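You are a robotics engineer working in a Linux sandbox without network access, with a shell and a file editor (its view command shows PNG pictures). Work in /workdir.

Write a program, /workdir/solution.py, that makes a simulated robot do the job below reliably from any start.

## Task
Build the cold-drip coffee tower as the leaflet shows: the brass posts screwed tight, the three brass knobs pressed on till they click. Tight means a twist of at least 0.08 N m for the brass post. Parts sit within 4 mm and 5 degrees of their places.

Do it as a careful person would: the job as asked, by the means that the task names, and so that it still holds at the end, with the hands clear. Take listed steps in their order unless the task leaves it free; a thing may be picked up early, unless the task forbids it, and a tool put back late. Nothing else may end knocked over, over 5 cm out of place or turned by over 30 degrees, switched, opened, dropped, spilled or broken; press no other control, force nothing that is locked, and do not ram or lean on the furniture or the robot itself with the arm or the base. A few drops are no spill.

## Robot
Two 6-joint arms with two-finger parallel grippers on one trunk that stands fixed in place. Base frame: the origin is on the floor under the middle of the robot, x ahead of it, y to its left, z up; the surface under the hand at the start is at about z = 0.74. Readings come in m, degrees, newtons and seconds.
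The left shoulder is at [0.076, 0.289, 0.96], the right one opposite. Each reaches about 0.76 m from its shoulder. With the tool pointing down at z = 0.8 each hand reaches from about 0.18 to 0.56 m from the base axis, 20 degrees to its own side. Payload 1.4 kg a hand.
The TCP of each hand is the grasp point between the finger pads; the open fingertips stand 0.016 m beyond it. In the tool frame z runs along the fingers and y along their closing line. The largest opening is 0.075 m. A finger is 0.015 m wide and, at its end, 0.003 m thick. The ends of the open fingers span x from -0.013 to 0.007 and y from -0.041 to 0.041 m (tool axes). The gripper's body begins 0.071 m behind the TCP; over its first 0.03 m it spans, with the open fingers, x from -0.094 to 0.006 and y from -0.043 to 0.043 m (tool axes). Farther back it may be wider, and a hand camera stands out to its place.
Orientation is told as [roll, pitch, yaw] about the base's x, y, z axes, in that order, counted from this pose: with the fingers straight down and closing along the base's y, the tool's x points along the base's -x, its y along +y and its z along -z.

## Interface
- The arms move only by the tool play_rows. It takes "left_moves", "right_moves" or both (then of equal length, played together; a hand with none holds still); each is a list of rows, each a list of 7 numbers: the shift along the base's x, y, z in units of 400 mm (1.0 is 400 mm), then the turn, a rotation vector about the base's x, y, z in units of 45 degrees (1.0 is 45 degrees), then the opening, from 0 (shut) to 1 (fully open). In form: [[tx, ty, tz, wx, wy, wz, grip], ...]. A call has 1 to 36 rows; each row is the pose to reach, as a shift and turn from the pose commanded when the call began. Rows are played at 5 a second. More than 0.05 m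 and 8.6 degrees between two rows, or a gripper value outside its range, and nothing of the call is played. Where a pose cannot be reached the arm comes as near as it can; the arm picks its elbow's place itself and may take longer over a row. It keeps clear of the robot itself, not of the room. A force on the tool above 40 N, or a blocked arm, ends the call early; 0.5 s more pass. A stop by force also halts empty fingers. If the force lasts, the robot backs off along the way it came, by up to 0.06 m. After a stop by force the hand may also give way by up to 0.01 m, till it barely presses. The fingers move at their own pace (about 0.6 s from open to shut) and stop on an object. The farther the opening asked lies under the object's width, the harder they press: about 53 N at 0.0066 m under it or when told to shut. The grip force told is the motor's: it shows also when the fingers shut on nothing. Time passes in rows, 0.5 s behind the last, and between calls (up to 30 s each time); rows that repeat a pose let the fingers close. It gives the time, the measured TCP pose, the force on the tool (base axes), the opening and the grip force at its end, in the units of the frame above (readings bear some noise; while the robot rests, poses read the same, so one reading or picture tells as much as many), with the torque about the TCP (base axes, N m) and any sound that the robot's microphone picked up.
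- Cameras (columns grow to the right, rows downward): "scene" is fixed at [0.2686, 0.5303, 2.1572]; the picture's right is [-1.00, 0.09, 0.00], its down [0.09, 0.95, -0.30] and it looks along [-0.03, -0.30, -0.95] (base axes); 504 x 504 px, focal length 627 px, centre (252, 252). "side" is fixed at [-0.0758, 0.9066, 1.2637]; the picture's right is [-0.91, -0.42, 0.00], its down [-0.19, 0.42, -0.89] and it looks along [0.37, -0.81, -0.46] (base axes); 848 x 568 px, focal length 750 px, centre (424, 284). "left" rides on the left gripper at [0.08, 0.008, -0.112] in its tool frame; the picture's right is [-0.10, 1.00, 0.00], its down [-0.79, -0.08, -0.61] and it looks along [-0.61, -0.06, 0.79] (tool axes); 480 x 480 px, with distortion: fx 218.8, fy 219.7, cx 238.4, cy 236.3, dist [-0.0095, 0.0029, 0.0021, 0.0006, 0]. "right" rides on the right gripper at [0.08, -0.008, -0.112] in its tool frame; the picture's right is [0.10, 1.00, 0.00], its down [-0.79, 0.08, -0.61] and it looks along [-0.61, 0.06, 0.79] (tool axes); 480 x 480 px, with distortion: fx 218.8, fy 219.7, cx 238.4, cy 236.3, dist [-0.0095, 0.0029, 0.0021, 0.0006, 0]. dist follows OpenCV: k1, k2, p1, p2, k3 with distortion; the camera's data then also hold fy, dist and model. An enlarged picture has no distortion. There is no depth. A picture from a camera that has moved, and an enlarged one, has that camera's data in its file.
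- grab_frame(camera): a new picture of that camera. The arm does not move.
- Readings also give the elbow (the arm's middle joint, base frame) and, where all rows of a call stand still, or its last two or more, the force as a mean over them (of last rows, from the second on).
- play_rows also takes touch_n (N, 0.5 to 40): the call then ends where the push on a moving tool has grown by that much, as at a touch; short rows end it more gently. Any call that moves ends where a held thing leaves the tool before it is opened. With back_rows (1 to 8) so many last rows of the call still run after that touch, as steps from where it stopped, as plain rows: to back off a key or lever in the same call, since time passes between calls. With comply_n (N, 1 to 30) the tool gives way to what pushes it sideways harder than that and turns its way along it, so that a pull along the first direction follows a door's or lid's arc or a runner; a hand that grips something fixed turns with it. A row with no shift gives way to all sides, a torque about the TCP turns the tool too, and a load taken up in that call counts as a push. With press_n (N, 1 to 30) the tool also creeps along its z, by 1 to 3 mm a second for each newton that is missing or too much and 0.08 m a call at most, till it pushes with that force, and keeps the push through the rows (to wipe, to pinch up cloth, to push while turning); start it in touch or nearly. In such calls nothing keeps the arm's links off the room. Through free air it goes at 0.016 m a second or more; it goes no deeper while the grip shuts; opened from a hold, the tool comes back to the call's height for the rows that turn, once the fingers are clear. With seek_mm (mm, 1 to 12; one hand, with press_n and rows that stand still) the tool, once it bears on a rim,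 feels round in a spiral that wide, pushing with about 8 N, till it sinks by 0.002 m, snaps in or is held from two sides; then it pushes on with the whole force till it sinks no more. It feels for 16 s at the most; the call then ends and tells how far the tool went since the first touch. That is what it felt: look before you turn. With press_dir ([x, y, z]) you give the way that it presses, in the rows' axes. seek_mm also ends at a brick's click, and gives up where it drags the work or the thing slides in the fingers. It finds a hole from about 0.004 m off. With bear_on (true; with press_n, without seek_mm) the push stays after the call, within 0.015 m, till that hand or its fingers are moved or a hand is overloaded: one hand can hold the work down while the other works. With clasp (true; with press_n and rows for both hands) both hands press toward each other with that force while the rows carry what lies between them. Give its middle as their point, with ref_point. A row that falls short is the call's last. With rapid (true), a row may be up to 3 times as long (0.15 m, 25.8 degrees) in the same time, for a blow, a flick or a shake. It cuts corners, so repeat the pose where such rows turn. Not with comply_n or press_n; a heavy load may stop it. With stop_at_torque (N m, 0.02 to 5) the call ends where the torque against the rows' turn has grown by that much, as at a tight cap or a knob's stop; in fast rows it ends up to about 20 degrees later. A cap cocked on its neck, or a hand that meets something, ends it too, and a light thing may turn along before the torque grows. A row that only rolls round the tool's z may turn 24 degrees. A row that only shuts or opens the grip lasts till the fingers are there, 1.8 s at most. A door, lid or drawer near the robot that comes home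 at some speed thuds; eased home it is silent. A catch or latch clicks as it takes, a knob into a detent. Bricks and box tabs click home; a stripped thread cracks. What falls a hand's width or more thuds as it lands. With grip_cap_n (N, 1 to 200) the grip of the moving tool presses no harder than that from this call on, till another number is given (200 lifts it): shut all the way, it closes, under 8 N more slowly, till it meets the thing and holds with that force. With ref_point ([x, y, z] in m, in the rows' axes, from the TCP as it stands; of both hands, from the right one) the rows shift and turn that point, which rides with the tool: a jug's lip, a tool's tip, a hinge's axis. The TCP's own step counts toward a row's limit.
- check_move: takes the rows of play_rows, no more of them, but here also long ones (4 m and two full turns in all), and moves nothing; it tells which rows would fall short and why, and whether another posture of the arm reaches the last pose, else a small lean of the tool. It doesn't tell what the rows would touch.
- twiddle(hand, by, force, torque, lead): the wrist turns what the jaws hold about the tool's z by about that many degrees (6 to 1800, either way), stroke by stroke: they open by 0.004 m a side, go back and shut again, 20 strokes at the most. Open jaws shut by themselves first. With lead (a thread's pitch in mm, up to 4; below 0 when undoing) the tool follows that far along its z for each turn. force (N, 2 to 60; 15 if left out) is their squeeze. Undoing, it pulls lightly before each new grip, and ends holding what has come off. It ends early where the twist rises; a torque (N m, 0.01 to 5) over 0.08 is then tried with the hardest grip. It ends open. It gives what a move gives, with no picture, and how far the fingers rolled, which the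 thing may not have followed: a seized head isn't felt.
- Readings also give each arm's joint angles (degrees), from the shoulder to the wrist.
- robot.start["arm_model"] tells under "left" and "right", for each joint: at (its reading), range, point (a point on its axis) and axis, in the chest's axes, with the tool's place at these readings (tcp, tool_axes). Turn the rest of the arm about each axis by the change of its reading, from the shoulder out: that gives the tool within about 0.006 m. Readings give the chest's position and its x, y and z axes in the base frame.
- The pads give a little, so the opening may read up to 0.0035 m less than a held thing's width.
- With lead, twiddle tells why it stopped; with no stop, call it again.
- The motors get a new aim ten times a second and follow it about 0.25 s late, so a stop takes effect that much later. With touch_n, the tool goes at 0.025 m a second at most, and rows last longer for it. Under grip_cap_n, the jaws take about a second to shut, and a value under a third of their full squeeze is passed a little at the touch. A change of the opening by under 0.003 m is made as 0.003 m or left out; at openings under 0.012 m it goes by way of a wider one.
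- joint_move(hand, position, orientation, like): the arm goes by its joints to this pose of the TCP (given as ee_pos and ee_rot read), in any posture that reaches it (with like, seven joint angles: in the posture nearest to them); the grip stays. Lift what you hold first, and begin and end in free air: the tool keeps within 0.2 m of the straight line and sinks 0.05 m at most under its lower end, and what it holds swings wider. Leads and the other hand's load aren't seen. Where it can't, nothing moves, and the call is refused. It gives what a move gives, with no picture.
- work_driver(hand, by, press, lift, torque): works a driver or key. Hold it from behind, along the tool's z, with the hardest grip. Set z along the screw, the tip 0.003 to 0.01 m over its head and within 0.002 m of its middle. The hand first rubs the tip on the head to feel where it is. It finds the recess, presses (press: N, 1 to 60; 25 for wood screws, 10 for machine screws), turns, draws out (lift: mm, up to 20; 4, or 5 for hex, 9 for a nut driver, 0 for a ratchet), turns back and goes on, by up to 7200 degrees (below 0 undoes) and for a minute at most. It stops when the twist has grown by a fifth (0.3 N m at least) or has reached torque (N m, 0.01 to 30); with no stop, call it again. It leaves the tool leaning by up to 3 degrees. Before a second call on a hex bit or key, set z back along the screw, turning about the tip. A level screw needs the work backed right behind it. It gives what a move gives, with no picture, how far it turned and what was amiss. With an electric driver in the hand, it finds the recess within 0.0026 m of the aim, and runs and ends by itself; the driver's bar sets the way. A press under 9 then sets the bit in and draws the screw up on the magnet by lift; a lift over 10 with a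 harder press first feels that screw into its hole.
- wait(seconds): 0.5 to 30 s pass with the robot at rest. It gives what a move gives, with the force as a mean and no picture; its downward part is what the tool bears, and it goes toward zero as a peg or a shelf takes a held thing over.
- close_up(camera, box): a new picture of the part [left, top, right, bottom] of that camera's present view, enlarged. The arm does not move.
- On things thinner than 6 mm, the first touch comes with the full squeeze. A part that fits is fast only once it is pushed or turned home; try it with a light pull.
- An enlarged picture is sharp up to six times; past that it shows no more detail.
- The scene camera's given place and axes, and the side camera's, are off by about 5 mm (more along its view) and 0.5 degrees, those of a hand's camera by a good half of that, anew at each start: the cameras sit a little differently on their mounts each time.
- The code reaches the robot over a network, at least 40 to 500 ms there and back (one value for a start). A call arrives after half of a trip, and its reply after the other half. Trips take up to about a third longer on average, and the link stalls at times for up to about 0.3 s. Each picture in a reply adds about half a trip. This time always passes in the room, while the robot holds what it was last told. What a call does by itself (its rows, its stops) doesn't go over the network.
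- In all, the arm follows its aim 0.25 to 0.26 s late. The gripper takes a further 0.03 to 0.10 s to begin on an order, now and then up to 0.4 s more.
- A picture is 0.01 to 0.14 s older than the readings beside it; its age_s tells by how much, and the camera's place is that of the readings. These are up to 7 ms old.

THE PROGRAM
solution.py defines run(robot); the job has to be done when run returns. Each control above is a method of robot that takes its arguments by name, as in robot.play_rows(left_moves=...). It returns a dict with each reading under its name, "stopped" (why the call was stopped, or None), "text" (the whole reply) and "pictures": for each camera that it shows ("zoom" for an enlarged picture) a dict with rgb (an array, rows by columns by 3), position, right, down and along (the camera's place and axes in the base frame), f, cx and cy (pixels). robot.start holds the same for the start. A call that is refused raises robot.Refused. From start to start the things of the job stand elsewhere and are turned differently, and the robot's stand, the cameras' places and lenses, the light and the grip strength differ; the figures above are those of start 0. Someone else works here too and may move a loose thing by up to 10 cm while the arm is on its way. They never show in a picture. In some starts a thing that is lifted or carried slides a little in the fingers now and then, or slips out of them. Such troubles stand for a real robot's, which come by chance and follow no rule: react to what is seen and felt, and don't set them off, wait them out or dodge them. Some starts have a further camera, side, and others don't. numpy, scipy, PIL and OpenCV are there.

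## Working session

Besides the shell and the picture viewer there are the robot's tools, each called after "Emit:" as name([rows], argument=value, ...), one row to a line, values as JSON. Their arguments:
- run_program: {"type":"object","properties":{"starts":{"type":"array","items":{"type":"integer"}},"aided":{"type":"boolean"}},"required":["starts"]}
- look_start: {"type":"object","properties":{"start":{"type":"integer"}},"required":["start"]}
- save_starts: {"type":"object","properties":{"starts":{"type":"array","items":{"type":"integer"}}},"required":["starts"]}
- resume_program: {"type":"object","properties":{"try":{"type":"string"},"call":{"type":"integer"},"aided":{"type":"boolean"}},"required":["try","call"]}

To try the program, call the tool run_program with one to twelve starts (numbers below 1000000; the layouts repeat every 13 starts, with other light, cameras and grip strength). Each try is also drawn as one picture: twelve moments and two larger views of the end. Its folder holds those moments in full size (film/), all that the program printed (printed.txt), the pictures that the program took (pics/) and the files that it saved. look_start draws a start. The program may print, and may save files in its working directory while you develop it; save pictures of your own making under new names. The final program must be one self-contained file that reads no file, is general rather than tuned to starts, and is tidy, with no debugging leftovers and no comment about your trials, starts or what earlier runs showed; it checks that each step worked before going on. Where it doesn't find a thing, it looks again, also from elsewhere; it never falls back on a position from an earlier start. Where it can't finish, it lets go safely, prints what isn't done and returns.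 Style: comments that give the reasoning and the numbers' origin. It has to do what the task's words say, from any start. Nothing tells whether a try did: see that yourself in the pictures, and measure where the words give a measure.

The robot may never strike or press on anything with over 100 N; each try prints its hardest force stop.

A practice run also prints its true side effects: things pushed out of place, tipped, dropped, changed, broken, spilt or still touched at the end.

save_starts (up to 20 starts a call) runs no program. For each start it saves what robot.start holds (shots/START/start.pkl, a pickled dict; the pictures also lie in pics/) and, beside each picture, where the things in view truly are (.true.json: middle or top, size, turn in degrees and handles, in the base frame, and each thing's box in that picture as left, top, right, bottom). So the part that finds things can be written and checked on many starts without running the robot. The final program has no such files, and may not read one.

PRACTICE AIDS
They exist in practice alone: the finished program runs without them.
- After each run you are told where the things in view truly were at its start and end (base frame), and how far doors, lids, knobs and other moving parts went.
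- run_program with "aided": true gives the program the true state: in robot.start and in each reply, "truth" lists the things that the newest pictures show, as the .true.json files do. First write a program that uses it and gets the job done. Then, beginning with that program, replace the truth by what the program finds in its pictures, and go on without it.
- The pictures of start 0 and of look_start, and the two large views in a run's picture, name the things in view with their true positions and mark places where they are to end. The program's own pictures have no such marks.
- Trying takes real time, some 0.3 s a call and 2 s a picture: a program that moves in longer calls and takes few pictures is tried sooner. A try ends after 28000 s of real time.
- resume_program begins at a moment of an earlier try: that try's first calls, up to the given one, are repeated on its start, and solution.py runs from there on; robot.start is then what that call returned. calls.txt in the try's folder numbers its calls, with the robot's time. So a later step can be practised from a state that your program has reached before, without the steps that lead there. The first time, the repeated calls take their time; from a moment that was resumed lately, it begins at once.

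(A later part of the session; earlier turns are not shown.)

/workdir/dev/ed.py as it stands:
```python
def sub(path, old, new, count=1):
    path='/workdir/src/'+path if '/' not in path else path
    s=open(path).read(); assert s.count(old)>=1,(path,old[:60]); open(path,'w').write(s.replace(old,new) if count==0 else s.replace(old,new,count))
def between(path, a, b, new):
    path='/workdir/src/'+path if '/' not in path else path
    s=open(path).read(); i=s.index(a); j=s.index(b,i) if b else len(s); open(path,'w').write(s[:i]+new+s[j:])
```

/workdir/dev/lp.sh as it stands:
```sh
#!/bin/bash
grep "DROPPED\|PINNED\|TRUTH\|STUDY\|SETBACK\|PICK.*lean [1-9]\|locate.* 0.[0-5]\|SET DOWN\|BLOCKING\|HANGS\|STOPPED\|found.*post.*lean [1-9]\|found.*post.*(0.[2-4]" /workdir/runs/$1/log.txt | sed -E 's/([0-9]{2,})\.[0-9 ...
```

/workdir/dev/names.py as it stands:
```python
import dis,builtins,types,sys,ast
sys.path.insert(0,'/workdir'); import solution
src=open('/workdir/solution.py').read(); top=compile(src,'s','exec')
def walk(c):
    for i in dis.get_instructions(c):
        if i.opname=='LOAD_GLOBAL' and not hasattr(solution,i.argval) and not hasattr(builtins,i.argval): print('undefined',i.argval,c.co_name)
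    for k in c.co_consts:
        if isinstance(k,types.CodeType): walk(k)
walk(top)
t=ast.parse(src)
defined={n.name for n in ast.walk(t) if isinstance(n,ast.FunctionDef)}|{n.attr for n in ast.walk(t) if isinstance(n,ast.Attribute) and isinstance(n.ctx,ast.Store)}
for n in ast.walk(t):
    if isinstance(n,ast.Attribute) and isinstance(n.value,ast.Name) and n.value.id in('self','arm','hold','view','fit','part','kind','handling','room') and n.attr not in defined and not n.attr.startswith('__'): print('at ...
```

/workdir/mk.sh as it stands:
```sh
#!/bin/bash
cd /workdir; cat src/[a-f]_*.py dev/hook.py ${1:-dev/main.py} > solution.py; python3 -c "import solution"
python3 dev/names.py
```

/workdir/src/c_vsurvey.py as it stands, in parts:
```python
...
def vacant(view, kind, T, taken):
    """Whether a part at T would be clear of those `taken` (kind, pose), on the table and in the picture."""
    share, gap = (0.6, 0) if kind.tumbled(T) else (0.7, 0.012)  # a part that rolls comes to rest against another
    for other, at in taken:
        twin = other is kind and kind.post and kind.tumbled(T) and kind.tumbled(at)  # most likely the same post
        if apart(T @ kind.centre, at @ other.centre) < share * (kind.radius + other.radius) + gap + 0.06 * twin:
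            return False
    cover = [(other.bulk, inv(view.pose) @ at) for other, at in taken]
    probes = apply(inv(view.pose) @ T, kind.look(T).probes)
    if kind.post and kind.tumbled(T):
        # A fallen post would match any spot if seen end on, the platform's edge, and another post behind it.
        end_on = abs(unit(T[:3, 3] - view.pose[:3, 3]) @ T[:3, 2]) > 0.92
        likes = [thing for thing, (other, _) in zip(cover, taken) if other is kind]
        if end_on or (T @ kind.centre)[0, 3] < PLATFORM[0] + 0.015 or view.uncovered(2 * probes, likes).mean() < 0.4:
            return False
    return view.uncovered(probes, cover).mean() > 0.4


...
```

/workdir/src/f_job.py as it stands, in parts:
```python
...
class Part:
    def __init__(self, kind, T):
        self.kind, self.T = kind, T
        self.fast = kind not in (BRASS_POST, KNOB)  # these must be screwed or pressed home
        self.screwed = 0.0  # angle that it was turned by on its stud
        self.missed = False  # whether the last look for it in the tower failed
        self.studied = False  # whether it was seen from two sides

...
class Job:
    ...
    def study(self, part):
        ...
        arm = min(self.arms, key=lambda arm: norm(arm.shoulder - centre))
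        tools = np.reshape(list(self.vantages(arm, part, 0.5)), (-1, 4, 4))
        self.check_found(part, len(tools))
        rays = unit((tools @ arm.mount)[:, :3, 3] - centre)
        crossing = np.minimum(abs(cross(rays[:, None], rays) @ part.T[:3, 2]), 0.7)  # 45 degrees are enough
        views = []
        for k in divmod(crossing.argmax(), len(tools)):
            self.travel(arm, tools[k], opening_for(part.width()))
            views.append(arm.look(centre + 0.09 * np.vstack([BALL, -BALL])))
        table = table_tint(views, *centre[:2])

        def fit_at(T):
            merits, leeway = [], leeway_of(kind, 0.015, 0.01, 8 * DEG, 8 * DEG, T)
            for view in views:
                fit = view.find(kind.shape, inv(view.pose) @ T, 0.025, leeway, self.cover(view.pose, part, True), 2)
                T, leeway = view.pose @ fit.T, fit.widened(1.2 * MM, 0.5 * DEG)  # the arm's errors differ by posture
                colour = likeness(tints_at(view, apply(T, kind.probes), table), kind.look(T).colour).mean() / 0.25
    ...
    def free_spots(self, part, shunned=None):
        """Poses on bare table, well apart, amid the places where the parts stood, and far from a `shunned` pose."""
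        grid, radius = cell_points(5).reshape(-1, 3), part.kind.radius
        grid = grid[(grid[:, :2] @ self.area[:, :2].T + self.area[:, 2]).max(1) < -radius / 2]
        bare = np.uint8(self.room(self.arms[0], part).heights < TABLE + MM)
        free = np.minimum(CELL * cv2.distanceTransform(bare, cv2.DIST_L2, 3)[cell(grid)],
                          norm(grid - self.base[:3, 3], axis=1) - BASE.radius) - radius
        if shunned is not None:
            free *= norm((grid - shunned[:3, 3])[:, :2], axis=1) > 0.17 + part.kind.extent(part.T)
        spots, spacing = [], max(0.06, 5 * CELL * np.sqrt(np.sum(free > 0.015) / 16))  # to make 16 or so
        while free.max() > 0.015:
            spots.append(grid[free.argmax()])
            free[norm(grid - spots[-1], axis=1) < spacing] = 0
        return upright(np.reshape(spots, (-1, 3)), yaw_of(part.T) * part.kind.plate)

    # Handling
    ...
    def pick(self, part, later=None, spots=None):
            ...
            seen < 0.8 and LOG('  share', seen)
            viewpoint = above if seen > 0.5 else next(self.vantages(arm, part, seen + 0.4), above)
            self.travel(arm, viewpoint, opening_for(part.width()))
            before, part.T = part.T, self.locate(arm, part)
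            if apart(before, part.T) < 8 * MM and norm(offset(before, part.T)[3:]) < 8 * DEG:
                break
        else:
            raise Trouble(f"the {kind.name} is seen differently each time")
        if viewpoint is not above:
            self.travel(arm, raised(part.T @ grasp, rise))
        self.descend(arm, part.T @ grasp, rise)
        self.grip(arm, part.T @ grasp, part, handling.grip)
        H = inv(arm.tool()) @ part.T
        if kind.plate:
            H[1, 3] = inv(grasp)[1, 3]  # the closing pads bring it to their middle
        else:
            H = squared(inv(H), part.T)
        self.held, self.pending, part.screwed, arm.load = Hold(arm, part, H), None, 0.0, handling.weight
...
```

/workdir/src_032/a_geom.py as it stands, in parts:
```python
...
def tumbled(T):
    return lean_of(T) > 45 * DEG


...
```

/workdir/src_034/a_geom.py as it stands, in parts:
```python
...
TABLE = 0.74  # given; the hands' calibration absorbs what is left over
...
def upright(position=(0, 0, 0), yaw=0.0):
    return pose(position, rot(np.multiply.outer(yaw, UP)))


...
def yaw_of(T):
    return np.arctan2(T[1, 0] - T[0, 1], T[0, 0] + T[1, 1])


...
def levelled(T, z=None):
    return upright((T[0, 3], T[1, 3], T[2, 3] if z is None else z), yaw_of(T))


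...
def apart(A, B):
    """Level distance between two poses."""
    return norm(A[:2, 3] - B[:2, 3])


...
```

```bash
cd /workdir; python3 - <<'E'
exec(open('dev/ed.py').read())
between('c_vsurvey.py','''    share, gap = (0.6, 0)''','''    cover = [(other.bulk''','''    share, gap = (0.6, 0) if kind.tumbled(T) else (0.7, 0.012)  # a part that rolls comes to rest against another
    for other, at in taken:
        least = share * (kind.radius + other.radius) + gap
        if kind.post and other is kind and kind.tumbled(T) == kind.tumbled(at):
            least = 0.07 if kind.tumbled(T) else 0.035  # any nearer, it is the same post seen at another height
        if apart(T @ kind.centre, at @ other.centre) < least:
            return False
''')
sub('f_job.py','centre + 0.09 * np.vstack','centre + 0.11 * np.vstack')
sub('f_job.py','''        self.kind, self.T = kind, T
        self.fast''','''        self.kind, self.T = kind, T
        self.home = T  # where it was found
        self.fast''')
sub('f_job.py','''        return upright(np.reshape(spots, (-1, 3)), yaw_of(part.T) * part.kind.plate)
''','''        # A shelf may find room nowhere but where it lay.
        return upright(np.array(spots), yaw_of(part.T) * part.kind.plate) if spots else levelled(part.home, TABLE)[None]
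''')
sub('f_job.py','''        if viewpoint is not above:
''','''        part.studied = False  # the fingers may shift it
        if viewpoint is not above:
''')
E
grep -n "def levelled" -A8 src/a_geom.py; grep -n "def upright" -A5 src/a_geom.py; cat dev/main.py; cat dev/m_one.py; ls runs/035_start5[23]/ck*.pkl runs/035_start60/ck*.pkl  runs/035_start55/ck*.pkl runs/035_start63/ck*.pkl| sed 's/runs.035_start//; s/.pkl//' | tr '\n' ' '
```

```text
99:def levelled(T, z=None):
100-    return upright((T[0, 3], T[1, 3], T[2, 3] if z is None else z), yaw_of(T))
101-
102-
103-def wrap(angle, period=2 * np.pi):
104-    return (angle + period / 2) % period - period / 2
105-
106-
107-def heading(yaw):
62:def upright(position=(0, 0, 0), yaw=0.0):
63-    return pose(position, rot(np.multiply.outer(yaw, UP)))
64-
65-
66-def apply(T, points):
67-    points = np.asarray(points, float)


def run(robot):
    ck=open('/workdir/dev/resume.txt').read().strip() if robot.start['time']>1 else None
    try:
        job=RESTORE(robot,ck) if ck else Job(Proxy(robot))
        try: (job.build if ck else job.work)()
        except Trouble as e: LOG(traceback.format_exc()); print('FAILED at',len(job.built),repr(e)[:200])
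        else: print('DONE',job.robot.t,'setbacks',open('log.txt').read().count('SETBACK'))
        job.leave()
    except Exception as e:
        LOG(traceback.format_exc()); print('CRASH',repr(e)[:200])


def run(robot):
    ck=open('/workdir/dev/resume.txt').read().strip() if robot.start['time']>1 else None
    try:
        job=RESTORE(robot,ck) if ck else Job(Proxy(robot))
        try: job.persist(lambda: job.fit_part(BRASS_POST,job.places(BRASS_POST)[0]))
        except Trouble as e: LOG(traceback.format_exc()); print('FAILED at',len(job.built),repr(e)[:200])
        else: print('DONE',job.robot.t,'setbacks',open('log.txt').read().count('SETBACK'))
        job.leave()
    except Exception as e:
        LOG(traceback.format_exc()); print('CRASH',repr(e)[:200])
52/ck01_140 52/ck02_274 52/ck03_489 52/cks10_1091 52/cks11_1178 52/cks12_1258 52/cks13_1343 52/cks14_1421 52/cks1_235 52/cks2_362 52/cks3_456 52/cks4_578 52/cks5_665 52/cks6_752 52/cks7_833 52/cks8_912 52/cks9_999 53/ck01_144 53/ck02_197 53/ck03_318 53/cks10_1094 53/cks11_1183 53/cks12_1266 53/cks1_286 53/cks2_406 53/cks3_491 53/cks4_580 53/cks5_668 53/cks6_756 53/cks7_838 53/cks8_918 53/cks9_1006 55/ck01_141 55/ck02_263 55/ck03_1134 55/cks10_1073 55/cks11_1224 55/cks12_1304 55/cks13_1392 55/cks14_1473 55/cks15_1558 55/cks16_1646 55/cks17_1731 55/cks18_1813 55/cks19_1899 55/cks1_232 55/cks20_1982 55/cks21_2072 55/cks22_2231 55/cks23_2314 55/cks24_2404 55/cks2_356 55/cks3_448 55/cks4_536 55/cks5_624 55/cks6_710 55/cks7_793 55/cks8_903 55/cks9_989 60/ck01_144 60/ck02_186 60/ck03_307 60/cks10_1089 60/cks11_1175 60/cks12_1258 60/cks1_276 60/cks2_398 60/cks3_483 60/cks4_571 60/cks5_658 60/cks6_746 60/cks7_830 60/cks8_912 60/cks9_1002 63/ck01_139 63/ck02_263 63/ck03_295 63/cks10_1266 63/cks11_1356 63/cks12_1443 63/cks13_1531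 63/cks1_230 63/cks2_411 63/cks3_598 63/cks4_697 63/cks5_816 63/cks6_907 63/cks7_989 63/cks8_1070 63/cks9_1160 
```

```bash
cd /workdir; grep -h "ahead" runs/03[02]*/log.txt | awk '{print $4}' | sort | uniq -c; python3 - <<'E'
for f in ('m_post','m_one','main'):
    s=open(f'dev/{f}.py').read()
    s=s.replace("ck=open('/workdir/dev/resume.txt').read().strip() if","ck=[l for l in open('/workdir/dev/resume.txt').read().split() if 'start'+os.getcwd().split('start')[1]+'/' in l][0] if")
    open(f'dev/{f}.py','w').write(s)
E
ls /workdir/runs/035_start52/cks3_* /workdir/runs/035_start53/cks2_* /workdir/runs/035_start60/cks2_* /workdir/runs/035_start55/cks3_* > dev/resume.txt; ./mk.sh dev/m_one.py; ls runs | tail -3; ls -d runs/033*
```

```text
      2 black
      1 cup
      3 knob
attr? fit any 1138
035_start60
035_start62
035_start63
runs/033_start146
```

Emit:
resume_program(try="035_start53", call=406)

```text
start 53: the program ran to its end; ended at 1016 s after 255 calls; force stops 0; side effects: none; picture: runs/036_start53/film.png
truly, at the start (base frame, m): tower base middle [0.403, 0.066, 0.754], turned 22.0 degrees; black post middle [0.394, 0.329, 0.799], turned -96.0 degrees; black post middle [0.389, 0.277, 0.799], turned -96.0 degrees; black post middle [0.384, 0.225, 0.799], turned -96.0 degrees; dark shelf middle [0.614, 0.216, 0.745], turned -69.0 degrees; pale shelf middle [0.636, 0.39, 0.745], turned -84.0 degrees; glass carafe middle [0.646, -0.049, 0.774], turned 85.0 degrees; grounds cup middle [0.553, -0.002, 0.764], turned -71.0 degrees; drip screen middle [0.486, -0.355, 0.75], turned 105.0 degrees; blue water tank middle [0.478, -0.152, 0.779], turned -49.0 degrees; tank lid middle [0.551, -0.264, 0.755], turned 121.0 degrees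; brass post middle [0.45, 0.323, 0.81], turned -96.0 degrees; brass knob middle [0.658, -0.201, 0.75], turned 4.0 degrees; brass post middle [0.445, 0.272, 0.81], turned -96.0 degrees; brass knob middle [0.577, -0.073, 0.75], turned 61.0 degrees; brass post middle [0.44, 0.22, 0.81], turned -96.0 degrees
truly, at the end (base frame, m): tower base middle [0.403, 0.064, 0.754], turned 23.0 degrees; black post middle [0.394, 0.329, 0.799], turned -96.0 degrees; black post middle [0.389, 0.277, 0.799], turned -96.0 degrees; black post middle [0.384, 0.225, 0.799], turned -96.0 degrees; dark shelf middle [0.614, 0.216, 0.745], turned -69.0 degrees; pale shelf middle [0.636, 0.39, 0.745], turned -84.0 degrees; glass carafe middle [0.646, -0.049, 0.774], turned 85.0 degrees; grounds cup middle [0.553, -0.002, 0.764], turned -71.0 degrees; drip screen middle [0.486, -0.355, 0.75], turned 105.0 degrees; blue water tank middle [0.478, -0.152, 0.779], turned -49.0 degrees; tank lid middle [0.551, -0.264, 0.755], turned 121.0 degrees; brass post middle [0.468, 0.043, 0.818], turned -113.0 degrees; brass knob middle [0.658, -0.201, 0.75], turned 4.0 degrees; brass post middle [0.372, 0.003, 0.814], turned -168.0 degrees; brass knob middle [0.577, -0.073, 0.75], turned 61.0 degrees; brass post middle [0.385, 0.106, 0.818], turned -112.0 degrees
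Setback: the brass post is not where it was.
DONE 1006.2 setbacks 1
```

Emit:
resume_program(try="035_start52", call=456)

```text
start 52: the program ran to its end; ended at 892 s after 122 calls; force stops 0; side effects: none; picture: runs/037_start52/film.png
truly, at the start (base frame, m): tower base middle [0.308, -0.094, 0.754], turned 64.0 degrees; black post middle [0.188, 0.302, 0.799], turned -92.0 degrees; black post middle [0.186, 0.25, 0.799], turned -92.0 degrees; black post middle [0.185, 0.198, 0.799], turned -92.0 degrees; dark shelf middle [0.37, 0.17, 0.745], turned -176.0 degrees; pale shelf middle [0.286, 0.441, 0.745], turned 53.0 degrees; glass carafe middle [0.236, -0.331, 0.774], turned 2.0 degrees; grounds cup middle [0.45, -0.286, 0.764], turned -176.0 degrees; drip screen middle [0.197, 0.055, 0.75], turned 93.0 degrees; blue water tank middle [0.406, -0.392, 0.779], turned -61.0 degrees; tank lid middle [0.333, -0.257, 0.755], turned -114.0 degrees; brass post middle [0.244, 0.301, 0.81], turned -92.0 degrees; brass knob middle [0.33, 0.051, 0.75], turned 123.0 degrees; brass post middle [0.242, 0.249, 0.81], turned -92.0 degrees; brass knob middle [0.187, -0.199, 0.75], turned -114.0 degrees; brass post middle [0.241, 0.197, 0.81], turned -92.0 degrees
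truly, at the end (base frame, m): tower base middle [0.308, -0.094, 0.754], turned 64.0 degrees; black post middle [0.187, 0.302, 0.799], turned -92.0 degrees; black post middle [0.186, 0.25, 0.799], turned -92.0 degrees; black post middle [0.185, 0.199, 0.799], turned -92.0 degrees; dark shelf middle [0.375, 0.169, 0.745], turned -177.0 degrees; pale shelf middle [0.286, 0.441, 0.745], turned 53.0 degrees; glass carafe middle [0.236, -0.331, 0.774], turned 2.0 degrees; grounds cup middle [0.45, -0.286, 0.764], turned -176.0 degrees; drip screen middle [0.197, 0.055, 0.75], turned 93.0 degrees; blue water tank middle [0.406, -0.392, 0.779], turned -61.0 degrees; tank lid middle [0.333, -0.257, 0.755], turned -114.0 degrees; brass post middle [0.371, -0.067, 0.818], turned 173.0 degrees; brass knob middle [0.33, 0.051, 0.75], turned 123.0 degrees; brass post middle [0.327, -0.16, 0.814], turned 171.0 degrees; brass knob middle [0.187, -0.199, 0.75], turned -114.0 degrees; brass post middle [0.305, 0.237, 0.748], turned -18.0 degrees
DONE 879.7 setbacks 0
```

Emit:
resume_program(try="035_start60", call=398)

```text
start 60: the program ran to its end; ended at 1018 s after 178 calls; force stops 0; side effects: none; picture: runs/038_start60/film.png
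truly, at the start (base frame, m): tower base middle [0.481, -0.019, 0.754], turned 4.0 degrees; black post middle [0.413, 0.307, 0.799], turned -81.0 degrees; black post middle [0.421, 0.255, 0.799], turned -81.0 degrees; black post middle [0.43, 0.204, 0.799], turned -81.0 degrees; dark shelf middle [0.609, 0.153, 0.745], turned -69.0 degrees; pale shelf middle [0.617, 0.375, 0.745], turned -116.0 degrees; glass carafe middle [0.652, -0.103, 0.774], turned -76.0 degrees; grounds cup middle [0.419, -0.228, 0.764], turned 70.0 degrees; drip screen middle [0.557, -0.163, 0.75], turned 172.0 degrees; blue water tank middle [0.641, -0.33, 0.779], turned -12.0 degrees; tank lid middle [0.575, -0.238, 0.755], turned -174.0 degrees; brass post middle [0.469, 0.315, 0.81], turned -81.0 degrees; brass knob middle [0.417, 0.133, 0.75], turned 173.0 degrees; brass post middle [0.477, 0.264, 0.81], turned -81.0 degrees; brass knob middle [0.452, -0.141, 0.75], turned -157.0 degrees; brass post middle [0.485, 0.213, 0.81], turned -81.0 degrees
truly, at the end (base frame, m): tower base middle [0.48, -0.02, 0.754], turned 2.0 degrees; black post middle [0.413, 0.307, 0.799], turned -81.0 degrees; black post middle [0.421, 0.256, 0.799], turned -81.0 degrees; black post middle [0.429, 0.204, 0.799], turned -81.0 degrees; dark shelf middle [0.609, 0.153, 0.745], turned -69.0 degrees; pale shelf middle [0.617, 0.375, 0.745], turned -116.0 degrees; glass carafe middle [0.652, -0.103, 0.774], turned -76.0 degrees; grounds cup middle [0.419, -0.228, 0.764], turned 70.0 degrees; drip screen middle [0.557, -0.163, 0.75], turned 172.0 degrees; blue water tank middle [0.641, -0.33, 0.779], turned -12.0 degrees; tank lid middle [0.575, -0.238, 0.755], turned -174.0 degrees; brass post middle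 [0.43, -0.067, 0.814], turned -89.0 degrees; brass knob middle [0.417, 0.133, 0.75], turned 173.0 degrees; brass post middle [0.478, 0.025, 0.818], turned -119.0 degrees; brass knob middle [0.452, -0.141, 0.75], turned -157.0 degrees; brass post middle [0.534, -0.063, 0.818], turned -109.0 degrees
DONE 1004.1 setbacks 0
```

```bash
cd /workdir; for r in 036_start53 037_start52 038_start60; do echo == $r; W=76 dev/lp.sh $r; done
```

```text
== 036_start53
412 STUDY BR 0.32 [499 272 752] lean 97 yaw -0 ;412 Lost('the BR is not where it was');490 found BR [492 273 786] lean 52 yaw 178 [(0.76)];497 STUDY BR 0.63 [505 273 753] lean 102 yaw -1 ;497 PICK BR left cost 4.54 tilt 5 [450 273 764] lean 102 to lean 90;510 SET DOWN BR [520 405 747] 0.4420836707604576 tilt 16;524 STUDY BR 0.65 [529 350 746] lean 91 yaw -80 ;524 PICK BR left cost 1.55 tilt -25 [519 406 747] lean 91 to lean 0;527 locate BR 0.69;539 SET DOWN BR [640 60 740] 0.14295682266862983 tilt 66;551 locate BR 0.73;
== 037_start52
459 locate BR 0.69;
== 038_start60
404 STUDY BR 0.63 [536 310 745] lean 90 yaw -57 ;404 PICK BR left cost 5.15 tilt 10 [506 357 745] lean 90 to lean 90;407 locate BR 0.71;418 SET DOWN BR [436 122 747] 0.7730809177095368 tilt 10;432 STUDY BR 0.7 [399 77 747] lean 90 yaw -130 ;432 PICK BR right cost 0.91 tilt 40 [435 120 746] lean 90 to lean 0;438 locate BR 0.68;449 SET DOWN BR [ 380 -150 740] 0.49211173551844606 tilt -50;
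```

```bash
cd /workdir; ./mk.sh; rm -rf src_034; cp -r src src_039; df -h . | tail -1
```

```text
attr? fit any 1138
/dev/vda        252G   35G   47G  43% /
```

Emit:
run_program(starts=[149,150,151,152,153,154,155,156,157,158,159,160])

```text
start 149: the program ran to its end; ended at 2197 s after 1167 calls; force stops 0; side effects: none; picture: runs/039_start149/film.png
truly, at the start (base frame, m): tower base middle [0.375, -0.078, 0.754], turned 131.0 degrees; black post middle [0.267, 0.24, 0.799], turned -89.0 degrees; black post middle [0.268, 0.188, 0.799], turned -89.0 degrees; black post middle [0.27, 0.136, 0.799], turned -89.0 degrees; dark shelf middle [0.429, 0.194, 0.745], turned -84.0 degrees; pale shelf middle [0.479, 0.362, 0.745], turned 4.0 degrees; glass carafe middle [0.553, -0.186, 0.774], turned -82.0 degrees; grounds cup middle [0.519, -0.29, 0.764], turned 40.0 degrees; drip screen middle [0.526, -0.008, 0.75], turned -154.0 degrees; blue water tank middle [0.457, -0.414, 0.779], turned -23.0 degrees; tank lid middle [0.325, -0.329, 0.755], turned -68.0 degrees; brass post middle [0.323, 0.241, 0.81], turned -89.0 degrees; brass knob middle [0.403, 0.071, 0.75], turned -85.0 degrees; brass post middle [0.324, 0.189, 0.81], turned -89.0 degrees; brass knob middle [0.435, -0.305, 0.75], turned -13.0 degrees; brass post middle [0.326, 0.137, 0.81], turned -89.0 degrees
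truly, at the end (base frame, m): tower base middle [0.375, -0.078, 0.754], turned 129.0 degrees; black post middle [0.34, -0.107, 0.903], turned -125.0 degrees; black post middle [0.377, -0.009, 0.903], turned -97.0 degrees; black post middle [0.442, -0.09, 0.903], turned -134.0 degrees; dark shelf middle [0.4, -0.074, 0.853], turned -111.0 degrees; pale shelf middle [0.4, -0.074, 0.935], turned -111.0 degrees; glass carafe middle [0.385, -0.07, 0.792], turned -45.0 degrees; grounds cup middle [0.387, -0.07, 0.864], turned 80.0 degrees; drip screen middle [0.388, -0.071, 0.887], turned -174.0 degrees; blue water tank middle [0.387, -0.068, 0.961], turned 26.0 degrees; tank lid middle [0.387, -0.068, 1.008], turned 12.0 degrees; brass post middle [0.376, -0.009, 0.814], turned -124.0 degrees; brass knob middle [0.34, -0.107, 0.95], turned -112.0 degrees; brass post middle [0.34, -0.107, 0.814], turned -127.0 degrees; brass knob middle [0.442, -0.09, 0.95], turned 14.0 degrees; brass post middle [0.442, -0.09, 0.814], turned -134.0 degrees
Setback: the right hand has lost what it held.
Setback: the dark shelf is not where it was.
Setback: the right hand has lost what it held.
DONE 2185.1 setbacks 3

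start 150: the program ran to its end; ended at 1404 s after 917 calls; force stops 0; side effects: none; picture: runs/039_start150/film.png
truly, at the start (base frame, m): tower base middle [0.378, -0.16, 0.754], turned 173.0 degrees; black post middle [0.295, 0.149, 0.799], turned -84.0 degrees; black post middle [0.3, 0.097, 0.799], turned -84.0 degrees; black post middle [0.305, 0.046, 0.799], turned -84.0 degrees; dark shelf middle [0.491, 0.043, 0.745], turned 89.0 degrees; pale shelf middle [0.507, 0.231, 0.745], turned 23.0 degrees; glass carafe middle [0.512, -0.108, 0.774], turned 89.0 degrees; grounds cup middle [0.274, -0.444, 0.764], turned 54.0 degrees; drip screen middle [0.474, -0.387, 0.75], turned -168.0 degrees; blue water tank middle [0.561, -0.212, 0.779], turned -157.0 degrees; tank lid middle [0.546, -0.477, 0.755], turned -11.0 degrees; brass post middle [0.35, 0.155, 0.81], turned -84.0 degrees; brass knob middle [0.351, -0.359, 0.75], turned 71.0 degrees; brass post middle [0.355, 0.103, 0.81], turned -84.0 degrees; brass knob middle [0.329, -0.007, 0.75], turned 136.0 degrees; brass post middle [0.36, 0.051, 0.81], turned -84.0 degrees
truly, at the end (base frame, m): tower base middle [0.378, -0.161, 0.754], turned 172.0 degrees; black post middle [0.333, -0.109, 0.903], turned -111.0 degrees; black post middle [0.372, -0.205, 0.903], turned -153.0 degrees; black post middle [0.436, -0.123, 0.903], turned -124.0 degrees; dark shelf middle [0.368, -0.137, 0.853], turned 52.0 degrees; pale shelf middle [0.394, -0.14, 0.935], turned -68.0 degrees; glass carafe middle [0.38, -0.146, 0.793], turned 162.0 degrees; grounds cup middle [0.381, -0.146, 0.864], turned 143.0 degrees; drip screen middle [0.382, -0.146, 0.887], turned -127.0 degrees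; blue water tank middle [0.381, -0.145, 0.961], turned -145.0 degrees; tank lid middle [0.381, -0.146, 1.008], turned 31.0 degrees; brass post middle [0.333, -0.109, 0.814], turned -122.0 degrees; brass knob middle [0.436, -0.123, 0.95], turned 111.0 degrees; brass post middle [0.372, -0.205, 0.814], turned -132.0 degrees; brass knob middle [0.333, -0.109, 0.95], turned 138.0 degrees; brass post middle [0.436, -0.123, 0.814], turned -142.0 degrees
DONE 1394.4 setbacks 0

start 151: the program ran to its end; ended at 1543 s after 1081 calls; force stops 0; side effects: none; picture: runs/039_start151/film.png
truly, at the start (base frame, m): tower base middle [0.481, -0.019, 0.754], turned 4.0 degrees; black post middle [0.413, 0.307, 0.799], turned -81.0 degrees; black post middle [0.421, 0.255, 0.799], turned -81.0 degrees; black post middle [0.43, 0.204, 0.799], turned -81.0 degrees; dark shelf middle [0.609, 0.153, 0.745], turned -69.0 degrees; pale shelf middle [0.617, 0.375, 0.745], turned -116.0 degrees; glass carafe middle [0.652, -0.103, 0.774], turned -76.0 degrees; grounds cup middle [0.419, -0.228, 0.764], turned 70.0 degrees; drip screen middle [0.557, -0.163, 0.75], turned 172.0 degrees; blue water tank middle [0.641, -0.33, 0.779], turned -12.0 degrees; tank lid middle [0.575, -0.238, 0.755], turned -174.0 degrees; brass post middle [0.469, 0.315, 0.81], turned -81.0 degrees; brass knob middle [0.417, 0.133, 0.75], turned 173.0 degrees; brass post middle [0.477, 0.264, 0.81], turned -81.0 degrees; brass knob middle [0.452, -0.141, 0.75], turned -157.0 degrees; brass post middle [0.485, 0.213, 0.81], turned -81.0 degrees
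truly, at the end (base frame, m): tower base middle [0.484, -0.023, 0.754], turned -3.0 degrees; black post middle [0.486, 0.022, 0.903], turned -112.0 degrees; black post middle [0.429, -0.065, 0.903], turned -113.0 degrees; black post middle [0.534, -0.07, 0.903], turned -134.0 degrees; dark shelf middle [0.483, -0.023, 0.853], turned -3.0 degrees; pale shelf middle [0.469, -0.045, 0.935], turned 117.0 degrees; glass carafe middle [0.482, -0.038, 0.792], turned -77.0 degrees; grounds cup middle [0.482, -0.037, 0.864], turned 87.0 degrees; drip screen middle [0.483, -0.037, 0.887], turned -171.0 degrees; blue water tank middle [0.482, -0.037, 0.961], turned 26.0 degrees; tank lid middle [0.482, -0.038, 1.008], turned -147.0 degrees; brass post middle [0.486, 0.022, 0.814], turned -115.0 degrees; brass knob middle [0.534, -0.07, 0.95], turned 140.0 degrees; brass post middle [0.429, -0.065, 0.814], turned -145.0 degrees; brass knob middle [0.429, -0.065, 0.95], turned -180.0 degrees; brass post middle [0.533, -0.071, 0.814], turned -112.0 degrees
DONE 1532.4 setbacks 0

start 152: the program ran to its end; ended at 1924 s after 1171 calls; force stops 0; side effects: none; picture: runs/039_start152/film.png
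truly, at the start (base frame, m): tower base middle [0.537, -0.046, 0.754], turned -98.0 degrees; black post middle [0.401, 0.305, 0.799], turned -93.0 degrees; black post middle [0.398, 0.253, 0.799], turned -93.0 degrees; black post middle [0.396, 0.202, 0.799], turned -93.0 degrees; dark shelf middle [0.572, 0.171, 0.745], turned -91.0 degrees; pale shelf middle [0.566, 0.345, 0.745], turned -89.0 degrees; glass carafe middle [0.602, -0.221, 0.774], turned -48.0 degrees; grounds cup middle [0.417, -0.239, 0.764], turned -151.0 degrees; drip screen middle [0.401, -0.047, 0.75], turned -3.0 degrees; blue water tank middle [0.574, -0.31, 0.779], turned 8.0 degrees; tank lid middle [0.482, -0.399, 0.755], turned 36.0 degrees; brass post middle [0.456, 0.303, 0.81], turned -93.0 degrees; brass knob middle [0.648, -0.014, 0.75], turned 124.0 degrees; brass post middle [0.454, 0.251, 0.81], turned -93.0 degrees; brass knob middle [0.374, 0.011, 0.75], turned 115.0 degrees; brass post middle [0.452, 0.199, 0.81], turned -93.0 degrees
truly, at the end (base frame, m): tower base middle [0.534, -0.047, 0.754], turned -100.0 degrees; black post middle [0.499, 0.012, 0.903], turned -125.0 degrees; black post middle [0.48, -0.09, 0.903], turned -123.0 degrees; black post middle [0.579, -0.055, 0.903], turned -143.0 degrees; dark shelf middle [0.534, -0.047, 0.853], turned -100.0 degrees; pale shelf middle [0.535, -0.046, 0.935], turned -100.0 degrees; glass carafe middle [0.519, -0.045, 0.792], turned 11.0 degrees; grounds cup middle [0.52, -0.044, 0.864], turned -113.0 degrees; drip screen middle [0.521, -0.043, 0.887], turned -44.0 degrees; blue water tank middle [0.52, -0.043, 0.961], turned 38.0 degrees; tank lid middle [0.521, -0.042, 1.008], turned 86.0 degrees; brass post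 middle [0.481, -0.09, 0.814], turned -132.0 degrees; brass knob middle [0.48, -0.09, 0.95], turned 148.0 degrees; brass post middle [0.499, 0.012, 0.814], turned -123.0 degrees; brass knob middle [0.579, -0.055, 0.95], turned 105.0 degrees; brass post middle [0.579, -0.055, 0.814], turned -151.0 degrees
Setback: the fingers do not get round the brass post.
DONE 1911.6 setbacks 1

start 153: the program ran to its end; ended at 1551 s after 1038 calls; force stops 0; side effects: none; picture: runs/039_start153/film.png
truly, at the start (base frame, m): tower base middle [0.489, 0.122, 0.754], turned -5.0 degrees; black post middle [0.446, 0.414, 0.799], turned -95.0 degrees; black post middle [0.441, 0.362, 0.799], turned -95.0 degrees; black post middle [0.436, 0.311, 0.799], turned -95.0 degrees; dark shelf middle [0.673, 0.218, 0.745], turned -153.0 degrees; pale shelf middle [0.659, 0.444, 0.745], turned 66.0 degrees; glass carafe middle [0.657, -0.07, 0.774], turned -90.0 degrees; grounds cup middle [0.613, 0.07, 0.764], turned 175.0 degrees; drip screen middle [0.463, -0.091, 0.75], turned 166.0 degrees; blue water tank middle [0.464, -0.283, 0.779], turned -40.0 degrees; tank lid middle [0.562, -0.137, 0.755], turned 156.0 degrees; brass post middle [0.502, 0.409, 0.81], turned -95.0 degrees; brass knob middle [0.554, -0.244, 0.75], turned 20.0 degrees; brass post middle [0.497, 0.357, 0.81], turned -95.0 degrees; brass knob middle [0.468, -0.2, 0.75], turned -42.0 degrees; brass post middle [0.492, 0.305, 0.81], turned -95.0 degrees
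truly, at the end (base frame, m): tower base middle [0.486, 0.124, 0.754], turned -5.0 degrees; black post middle [0.43, 0.083, 0.903], turned -141.0 degrees; black post middle [0.489, 0.169, 0.903], turned -120.0 degrees; black post middle [0.533, 0.074, 0.903], turned -129.0 degrees; dark shelf middle [0.496, 0.1, 0.853], turned -125.0 degrees; pale shelf middle [0.485, 0.124, 0.935], turned -5.0 degrees; glass carafe middle [0.484, 0.11, 0.792], turned -1.0 degrees; grounds cup middle [0.484, 0.109, 0.864], turned 131.0 degrees; drip screen middle [0.485, 0.108, 0.887], turned -169.0 degrees; blue water tank middle [0.484, 0.109, 0.961], turned 5.0 degrees; tank lid middle [0.483, 0.109, 1.008], turned -179.0 degrees; brass post middle [0.43, 0.084, 0.814], turned -140.0 degrees; brass knob middle [0.43, 0.083, 0.95], turned 112.0 degrees; brass post middle [0.49, 0.169, 0.814], turned -111.0 degrees; brass knob middle [0.489, 0.169, 0.95], turned -6.0 degrees; brass post middle [0.534, 0.075, 0.814], turned -121.0 degrees
DONE 1537.5 setbacks 0

start 154: the program ran to its end; ended at 1528 s after 1029 calls; force stops 0; side effects: none; picture: runs/039_start154/film.png
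truly, at the start (base frame, m): tower base middle [0.446, 0.15, 0.754], turned -95.0 degrees; black post middle [0.34, 0.398, 0.799], turned -91.0 degrees; black post middle [0.339, 0.346, 0.799], turned -91.0 degrees; black post middle [0.339, 0.294, 0.799], turned -91.0 degrees; dark shelf middle [0.564, 0.339, 0.745], turned -63.0 degrees; pale shelf middle [0.532, 0.567, 0.745], turned 27.0 degrees; glass carafe middle [0.401, 0.024, 0.774], turned -180.0 degrees; grounds cup middle [0.595, 0.01, 0.764], turned -18.0 degrees; drip screen middle [0.592, -0.086, 0.75], turned 34.0 degrees; blue water tank middle [0.544, -0.212, 0.779], turned -109.0 degrees; tank lid middle [0.431, -0.228, 0.755], turned 178.0 degrees; brass post middle [0.396, 0.397, 0.81], turned -91.0 degrees; brass knob middle [0.324, -0.033, 0.75], turned 71.0 degrees; brass post middle [0.395, 0.345, 0.81], turned -91.0 degrees; brass knob middle [0.335, 0.07, 0.75], turned -30.0 degrees; brass post middle [0.395, 0.293, 0.81], turned -91.0 degrees
truly, at the end (base frame, m): tower base middle [0.446, 0.151, 0.754], turned -93.0 degrees; black post middle [0.399, 0.101, 0.903], turned -143.0 degrees; black post middle [0.404, 0.205, 0.903], turned -113.0 degrees; black post middle [0.492, 0.149, 0.903], turned -92.0 degrees; dark shelf middle [0.446, 0.15, 0.853], turned -93.0 degrees; pale shelf middle [0.447, 0.151, 0.935], turned -93.0 degrees; glass carafe middle [0.43, 0.153, 0.792], turned 147.0 degrees; grounds cup middle [0.432, 0.151, 0.864], turned 9.0 degrees; drip screen middle [0.433, 0.153, 0.887], turned 61.0 degrees; blue water tank middle [0.433, 0.153, 0.961], turned -73.0 degrees; tank lid middle [0.433, 0.152, 1.008], turned -155.0 degrees; brass post middle [0.399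, 0.101, 0.814], turned -112.0 degrees; brass knob middle [0.492, 0.149, 0.95], turned 108.0 degrees; brass post middle [0.404, 0.205, 0.814], turned -112.0 degrees; brass knob middle [0.399, 0.101, 0.95], turned -33.0 degrees; brass post middle [0.491, 0.149, 0.814], turned -113.0 degrees
Setback: the carafe is not where it was.
DONE 1518.0 setbacks 1

start 155: the program ran to its end; ended at 2690 s after 1640 calls; force stops 0; side effects: none; picture: runs/039_start155/film.png
truly, at the start (base frame, m): tower base middle [0.44, -0.093, 0.754], turned -166.0 degrees; black post middle [0.316, 0.195, 0.799], turned -94.0 degrees; black post middle [0.312, 0.143, 0.799], turned -94.0 degrees; black post middle [0.309, 0.091, 0.799], turned -94.0 degrees; dark shelf middle [0.481, 0.1, 0.745], turned 99.0 degrees; pale shelf middle [0.51, 0.264, 0.745], turned -171.0 degrees; glass carafe middle [0.421, -0.239, 0.774], turned 151.0 degrees; grounds cup middle [0.542, -0.253, 0.764], turned -80.0 degrees; drip screen middle [0.565, -0.471, 0.75], turned -125.0 degrees; blue water tank middle [0.334, -0.465, 0.779], turned 105.0 degrees; tank lid middle [0.37, -0.34, 0.755], turned 52.0 degrees; brass post middle [0.372, 0.191, 0.81], turned -94.0 degrees; brass knob middle [0.588, -0.11, 0.75], turned -157.0 degrees; brass post middle [0.368, 0.139, 0.81], turned -94.0 degrees; brass knob middle [0.521, -0.326, 0.75], turned 110.0 degrees; brass post middle [0.365, 0.087, 0.81], turned -94.0 degrees
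truly, at the end (base frame, m): tower base middle [0.436, -0.09, 0.754], turned -169.0 degrees; black post middle [0.316, 0.195, 0.799], turned -94.0 degrees; black post middle [0.312, 0.143, 0.799], turned -94.0 degrees; black post middle [0.309, 0.091, 0.799], turned -94.0 degrees; dark shelf middle [0.418, -0.071, 0.853], turned 71.0 degrees; pale shelf middle [0.51, 0.264, 0.745], turned -171.0 degrees; glass carafe middle [0.432, -0.075, 0.793], turned 172.0 degrees; grounds cup middle [0.432, -0.075, 0.864], turned -58.0 degrees; drip screen middle [0.639, -0.466, 0.755], turned -45.0 degrees; blue water tank middle [0.334, -0.465, 0.779], turned 105.0 degrees; tank lid middle [0.37, -0.34, 0.755], turned 52.0 degrees; brass post middle [0.376, -0.056, 0.814], turned -141.0 degrees; brass knob middle [0.387, -0.24, 0.75], turned -146.0 degrees; brass post middle [0.445, -0.134, 0.814], turned -143.0 degrees; brass knob middle [0.521, -0.326, 0.75], turned 110.0 degrees; brass post middle [0.478, -0.036, 0.814], turned -139.0 degrees
Setback: the carafe is not where it was.
Setback: the right hand has lost what it held.
Setback: the screen is not where it was.
Setback: the screen is not where it was.
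Setback: no grasp of the screen suits both its places.
Setback: the screen is not where it was.
Setback: no grasp of the screen suits both its places.
Setback: no grasp of the screen suits both its places.
Setback: no grasp of the screen suits both its places.
Setback: no grasp of the screen suits both its places.
Setback: the screen is not where it was.
Setback: the screen is not where it was.
Setback: the screen is not where it was.
FAILED at 7 Lost('the screen is not where it was')

start 156: the program ran to its end; ended at 1618 s after 1108 calls; force stops 0; side effects: none; picture: runs/039_start156/film.png
truly, at the start (base frame, m): tower base middle [0.308, -0.094, 0.754], turned 64.0 degrees; black post middle [0.188, 0.302, 0.799], turned -92.0 degrees; black post middle [0.186, 0.25, 0.799], turned -92.0 degrees; black post middle [0.185, 0.198, 0.799], turned -92.0 degrees; dark shelf middle [0.37, 0.17, 0.745], turned -176.0 degrees; pale shelf middle [0.286, 0.441, 0.745], turned 53.0 degrees; glass carafe middle [0.236, -0.331, 0.774], turned 2.0 degrees; grounds cup middle [0.45, -0.286, 0.764], turned -176.0 degrees; drip screen middle [0.197, 0.055, 0.75], turned 93.0 degrees; blue water tank middle [0.406, -0.392, 0.779], turned -61.0 degrees; tank lid middle [0.333, -0.257, 0.755], turned -114.0 degrees; brass post middle [0.244, 0.301, 0.81], turned -92.0 degrees; brass knob middle [0.33, 0.051, 0.75], turned 123.0 degrees; brass post middle [0.242, 0.249, 0.81], turned -92.0 degrees; brass knob middle [0.187, -0.199, 0.75], turned -114.0 degrees; brass post middle [0.241, 0.197, 0.81], turned -92.0 degrees
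truly, at the end (base frame, m): tower base middle [0.308, -0.094, 0.754], turned 62.0 degrees; black post middle [0.372, -0.069, 0.903], turned 96.0 degrees; black post middle [0.268, -0.073, 0.903], turned -40.0 degrees; black post middle [0.324, -0.161, 0.903], turned -130.0 degrees; dark shelf middle [0.321, -0.116, 0.853], turned -178.0 degrees; pale shelf middle [0.333, -0.093, 0.935], turned -58.0 degrees; glass carafe middle [0.322, -0.101, 0.792], turned 56.0 degrees; grounds cup middle [0.32, -0.102, 0.864], turned -133.0 degrees; drip screen middle [0.32, -0.103, 0.887], turned 26.0 degrees; blue water tank middle [0.32, -0.101, 0.961], turned -13.0 degrees; tank lid middle [0.321, -0.101, 1.008], turned -102.0 degrees; brass post middle [0.268, -0.073, 0.814], turned 158.0 degrees; brass knob middle [0.372, -0.069, 0.95], turned 126.0 degrees; brass post middle [0.323, -0.161, 0.814], turned -175.0 degrees; brass knob middle [0.268, -0.073, 0.95], turned 1.0 degrees; brass post middle [0.372, -0.069, 0.814], turned -140.0 degrees
Setback: the carafe is not where it was.
DONE 1608.4 setbacks 1

start 157: the program ran to its end; ended at 1607 s after 1114 calls; force stops 0; side effects: none; picture: runs/039_start157/film.png
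truly, at the start (base frame, m): tower base middle [0.403, 0.066, 0.754], turned 22.0 degrees; black post middle [0.394, 0.329, 0.799], turned -96.0 degrees; black post middle [0.389, 0.277, 0.799], turned -96.0 degrees; black post middle [0.384, 0.225, 0.799], turned -96.0 degrees; dark shelf middle [0.614, 0.216, 0.745], turned -69.0 degrees; pale shelf middle [0.636, 0.39, 0.745], turned -84.0 degrees; glass carafe middle [0.646, -0.049, 0.774], turned 85.0 degrees; grounds cup middle [0.553, -0.002, 0.764], turned -71.0 degrees; drip screen middle [0.486, -0.355, 0.75], turned 105.0 degrees; blue water tank middle [0.478, -0.152, 0.779], turned -49.0 degrees; tank lid middle [0.551, -0.264, 0.755], turned 121.0 degrees; brass post middle [0.45, 0.323, 0.81], turned -96.0 degrees; brass knob middle [0.658, -0.201, 0.75], turned 4.0 degrees; brass post middle [0.445, 0.272, 0.81], turned -96.0 degrees; brass knob middle [0.577, -0.073, 0.75], turned 61.0 degrees; brass post middle [0.44, 0.22, 0.81], turned -96.0 degrees
truly, at the end (base frame, m): tower base middle [0.399, 0.065, 0.754], turned 18.0 degrees; black post middle [0.462, 0.038, 0.903], turned -128.0 degrees; black post middle [0.363, 0.006, 0.903], turned -138.0 degrees; black post middle [0.385, 0.107, 0.903], turned -146.0 degrees; dark shelf middle [0.418, 0.047, 0.853], turned -102.0 degrees; pale shelf middle [0.418, 0.047, 0.935], turned -102.0 degrees; glass carafe middle [0.403, 0.051, 0.793], turned 75.0 degrees; grounds cup middle [0.403, 0.051, 0.864], turned -43.0 degrees; drip screen middle [0.404, 0.052, 0.887], turned 163.0 degrees; blue water tank middle [0.403, 0.051, 0.961], turned -21.0 degrees; tank lid middle [0.404, 0.052, 1.008], turned 168.0 degrees; brass post middle [0.363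, 0.006, 0.814], turned -139.0 degrees; brass knob middle [0.462, 0.038, 0.95], turned 32.0 degrees; brass post middle [0.385, 0.107, 0.814], turned -129.0 degrees; brass knob middle [0.363, 0.006, 0.95], turned 44.0 degrees; brass post middle [0.462, 0.038, 0.814], turned -139.0 degrees
Setback: the knob is not where it was.
DONE 1595.9 setbacks 1

start 158: the program ran to its end; ended at 1898 s after 1212 calls; force stops 0; side effects: none; picture: runs/039_start158/film.png
truly, at the start (base frame, m): tower base middle [0.434, -0.037, 0.754], turned 67.0 degrees; black post middle [0.346, 0.254, 0.799], turned -115.0 degrees; black post middle [0.324, 0.207, 0.799], turned -115.0 degrees; black post middle [0.302, 0.16, 0.799], turned -115.0 degrees; dark shelf middle [0.549, 0.176, 0.745], turned 171.0 degrees; pale shelf middle [0.534, 0.347, 0.745], turned 148.0 degrees; glass carafe middle [0.34, -0.352, 0.774], turned 107.0 degrees; grounds cup middle [0.477, -0.201, 0.764], turned -159.0 degrees; drip screen middle [0.344, -0.197, 0.75], turned 87.0 degrees; blue water tank middle [0.574, -0.249, 0.779], turned -180.0 degrees; tank lid middle [0.512, -0.378, 0.755], turned 84.0 degrees; brass post middle [0.397, 0.23, 0.81], turned -115.0 degrees; brass knob middle [0.582, -0.065, 0.75], turned -3.0 degrees; brass post middle [0.375, 0.183, 0.81], turned -115.0 degrees; brass knob middle [0.294, -0.086, 0.75], turned 71.0 degrees; brass post middle [0.352, 0.136, 0.81], turned -115.0 degrees
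truly, at the end (base frame, m): tower base middle [0.433, -0.034, 0.754], turned 65.0 degrees; black post middle [0.392, -0.016, 0.903], turned -140.0 degrees; black post middle [0.452, -0.101, 0.903], turned -150.0 degrees; black post middle [0.495, -0.007, 0.903], turned -140.0 degrees; dark shelf middle [0.447, -0.056, 0.853], turned -175.0 degrees; pale shelf middle [0.433, -0.036, 0.935], turned 65.0 degrees; glass carafe middle [0.446, -0.042, 0.792], turned 121.0 degrees; grounds cup middle [0.446, -0.04, 0.864], turned -133.0 degrees; drip screen middle [0.448, -0.04, 0.887], turned 102.0 degrees; blue water tank middle [0.447, -0.043, 0.961], turned -144.0 degrees; tank lid middle [0.448, -0.042, 1.008], turned 133.0 degrees; brass post middle [0.392, -0.015, 0.814], turned -140.0 degrees; brass knob middle [0.452, -0.101, 0.95], turned -27.0 degrees; brass post middle [0.451, -0.101, 0.814], turned -139.0 degrees; brass knob middle [0.495, -0.007, 0.95], turned 106.0 degrees; brass post middle [0.495, -0.006, 0.814], turned -150.0 degrees
Setback: the fingers do not get round the brass post.
Setback: the right hand has lost what it held.
DONE 1883.8 setbacks 2

start 159: the program ran to its end; ended at 1432 s after 1044 calls; force stops 0; side effects: none; picture: runs/039_start159/film.png
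truly, at the start (base frame, m): tower base middle [0.494, 0.058, 0.754], turned -94.0 degrees; black post middle [0.421, 0.315, 0.799], turned -100.0 degrees; black post middle [0.413, 0.263, 0.799], turned -100.0 degrees; black post middle [0.404, 0.212, 0.799], turned -100.0 degrees; dark shelf middle [0.637, 0.236, 0.745], turned -80.0 degrees; pale shelf middle [0.62, 0.447, 0.745], turned -157.0 degrees; glass carafe middle [0.627, 0.011, 0.774], turned -62.0 degrees; grounds cup middle [0.486, -0.317, 0.764], turned 130.0 degrees; drip screen middle [0.624, -0.161, 0.75], turned 112.0 degrees; blue water tank middle [0.47, -0.182, 0.779], turned 97.0 degrees; tank lid middle [0.37, -0.273, 0.755], turned -81.0 degrees; brass post middle [0.477, 0.305, 0.81], turned -100.0 degrees; brass knob middle [0.498, -0.082, 0.75], turned -56.0 degrees; brass post middle [0.468, 0.254, 0.81], turned -100.0 degrees; brass knob middle [0.355, -0.024, 0.75], turned -52.0 degrees; brass post middle [0.459, 0.203, 0.81], turned -100.0 degrees
truly, at the end (base frame, m): tower base middle [0.493, 0.059, 0.754], turned -94.0 degrees; black post middle [0.445, 0.011, 0.903], turned -135.0 degrees; black post middle [0.451, 0.114, 0.903], turned -114.0 degrees; black post middle [0.538, 0.056, 0.903], turned -124.0 degrees; dark shelf middle [0.492, 0.059, 0.853], turned -94.0 degrees; pale shelf middle [0.469, 0.048, 0.935], turned 146.0 degrees; glass carafe middle [0.477, 0.061, 0.792], turned -113.0 degrees; grounds cup middle [0.477, 0.06, 0.864], turned 166.0 degrees; drip screen middle [0.478, 0.061, 0.887], turned 138.0 degrees; blue water tank middle [0.478, 0.061, 0.961], turned 122.0 degrees; tank lid middle [0.479, 0.06, 1.008], turned -53.0 degrees; brass post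 middle [0.444, 0.011, 0.814], turned -128.0 degrees; brass knob middle [0.445, 0.011, 0.95], turned -48.0 degrees; brass post middle [0.537, 0.056, 0.814], turned -106.0 degrees; brass knob middle [0.538, 0.056, 0.95], turned -26.0 degrees; brass post middle [0.451, 0.114, 0.814], turned -115.0 degrees
DONE 1421.6 setbacks 0

start 160: the program ran to its end; ended at 1826 s after 1064 calls; force stops 0; side effects: none; picture: runs/039_start160/film.png
truly, at the start (base frame, m): tower base middle [0.41, -0.037, 0.754], turned 9.0 degrees; black post middle [0.385, 0.211, 0.799], turned -113.0 degrees; black post middle [0.365, 0.163, 0.799], turned -113.0 degrees; black post middle [0.345, 0.115, 0.799], turned -113.0 degrees; dark shelf middle [0.605, 0.134, 0.745], turned -74.0 degrees; pale shelf middle [0.598, 0.325, 0.745], turned 95.0 degrees; glass carafe middle [0.579, -0.439, 0.774], turned 22.0 degrees; grounds cup middle [0.484, -0.19, 0.764], turned -79.0 degrees; drip screen middle [0.612, -0.166, 0.75], turned 146.0 degrees; blue water tank middle [0.544, -0.289, 0.779], turned -135.0 degrees; tank lid middle [0.425, -0.291, 0.755], turned -19.0 degrees; brass post middle [0.437, 0.189, 0.81], turned -113.0 degrees; brass knob middle [0.586, -0.027, 0.75], turned 61.0 degrees; brass post middle [0.417, 0.141, 0.81], turned -113.0 degrees; brass knob middle [0.452, -0.436, 0.75], turned 18.0 degrees; brass post middle [0.397, 0.093, 0.81], turned -113.0 degrees
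truly, at the end (base frame, m): tower base middle [0.412, -0.033, 0.754], turned 4.0 degrees; black post middle [0.364, -0.081, 0.903], turned -148.0 degrees; black post middle [0.409, 0.012, 0.903], turned -89.0 degrees; black post middle [0.467, -0.074, 0.903], turned -139.0 degrees; dark shelf middle [0.427, -0.054, 0.853], turned -116.0 degrees; pale shelf middle [0.413, -0.033, 0.935], turned 4.0 degrees; glass carafe middle [0.412, -0.049, 0.792], turned 67.0 degrees; grounds cup middle [0.413, -0.046, 0.864], turned -54.0 degrees; drip screen middle [0.414, -0.046, 0.887], turned -179.0 degrees; blue water tank middle [0.415, -0.048, 0.961], turned -101.0 degrees; tank lid middle [0.415, -0.048, 1.008], turned 15.0 degrees; brass post middle [0.364, -0.082, 0.814], turned -138.0 degrees; brass knob middle [0.364, -0.081, 0.95], turned 40.0 degrees; brass post middle [0.409, 0.012, 0.814], turned -122.0 degrees; brass knob middle [0.409, 0.012, 0.95], turned 81.0 degrees; brass post middle [0.467, -0.074, 0.814], turned -149.0 degrees
Setback: the left hand has lost what it held.
DONE 1813.1 setbacks 1
```

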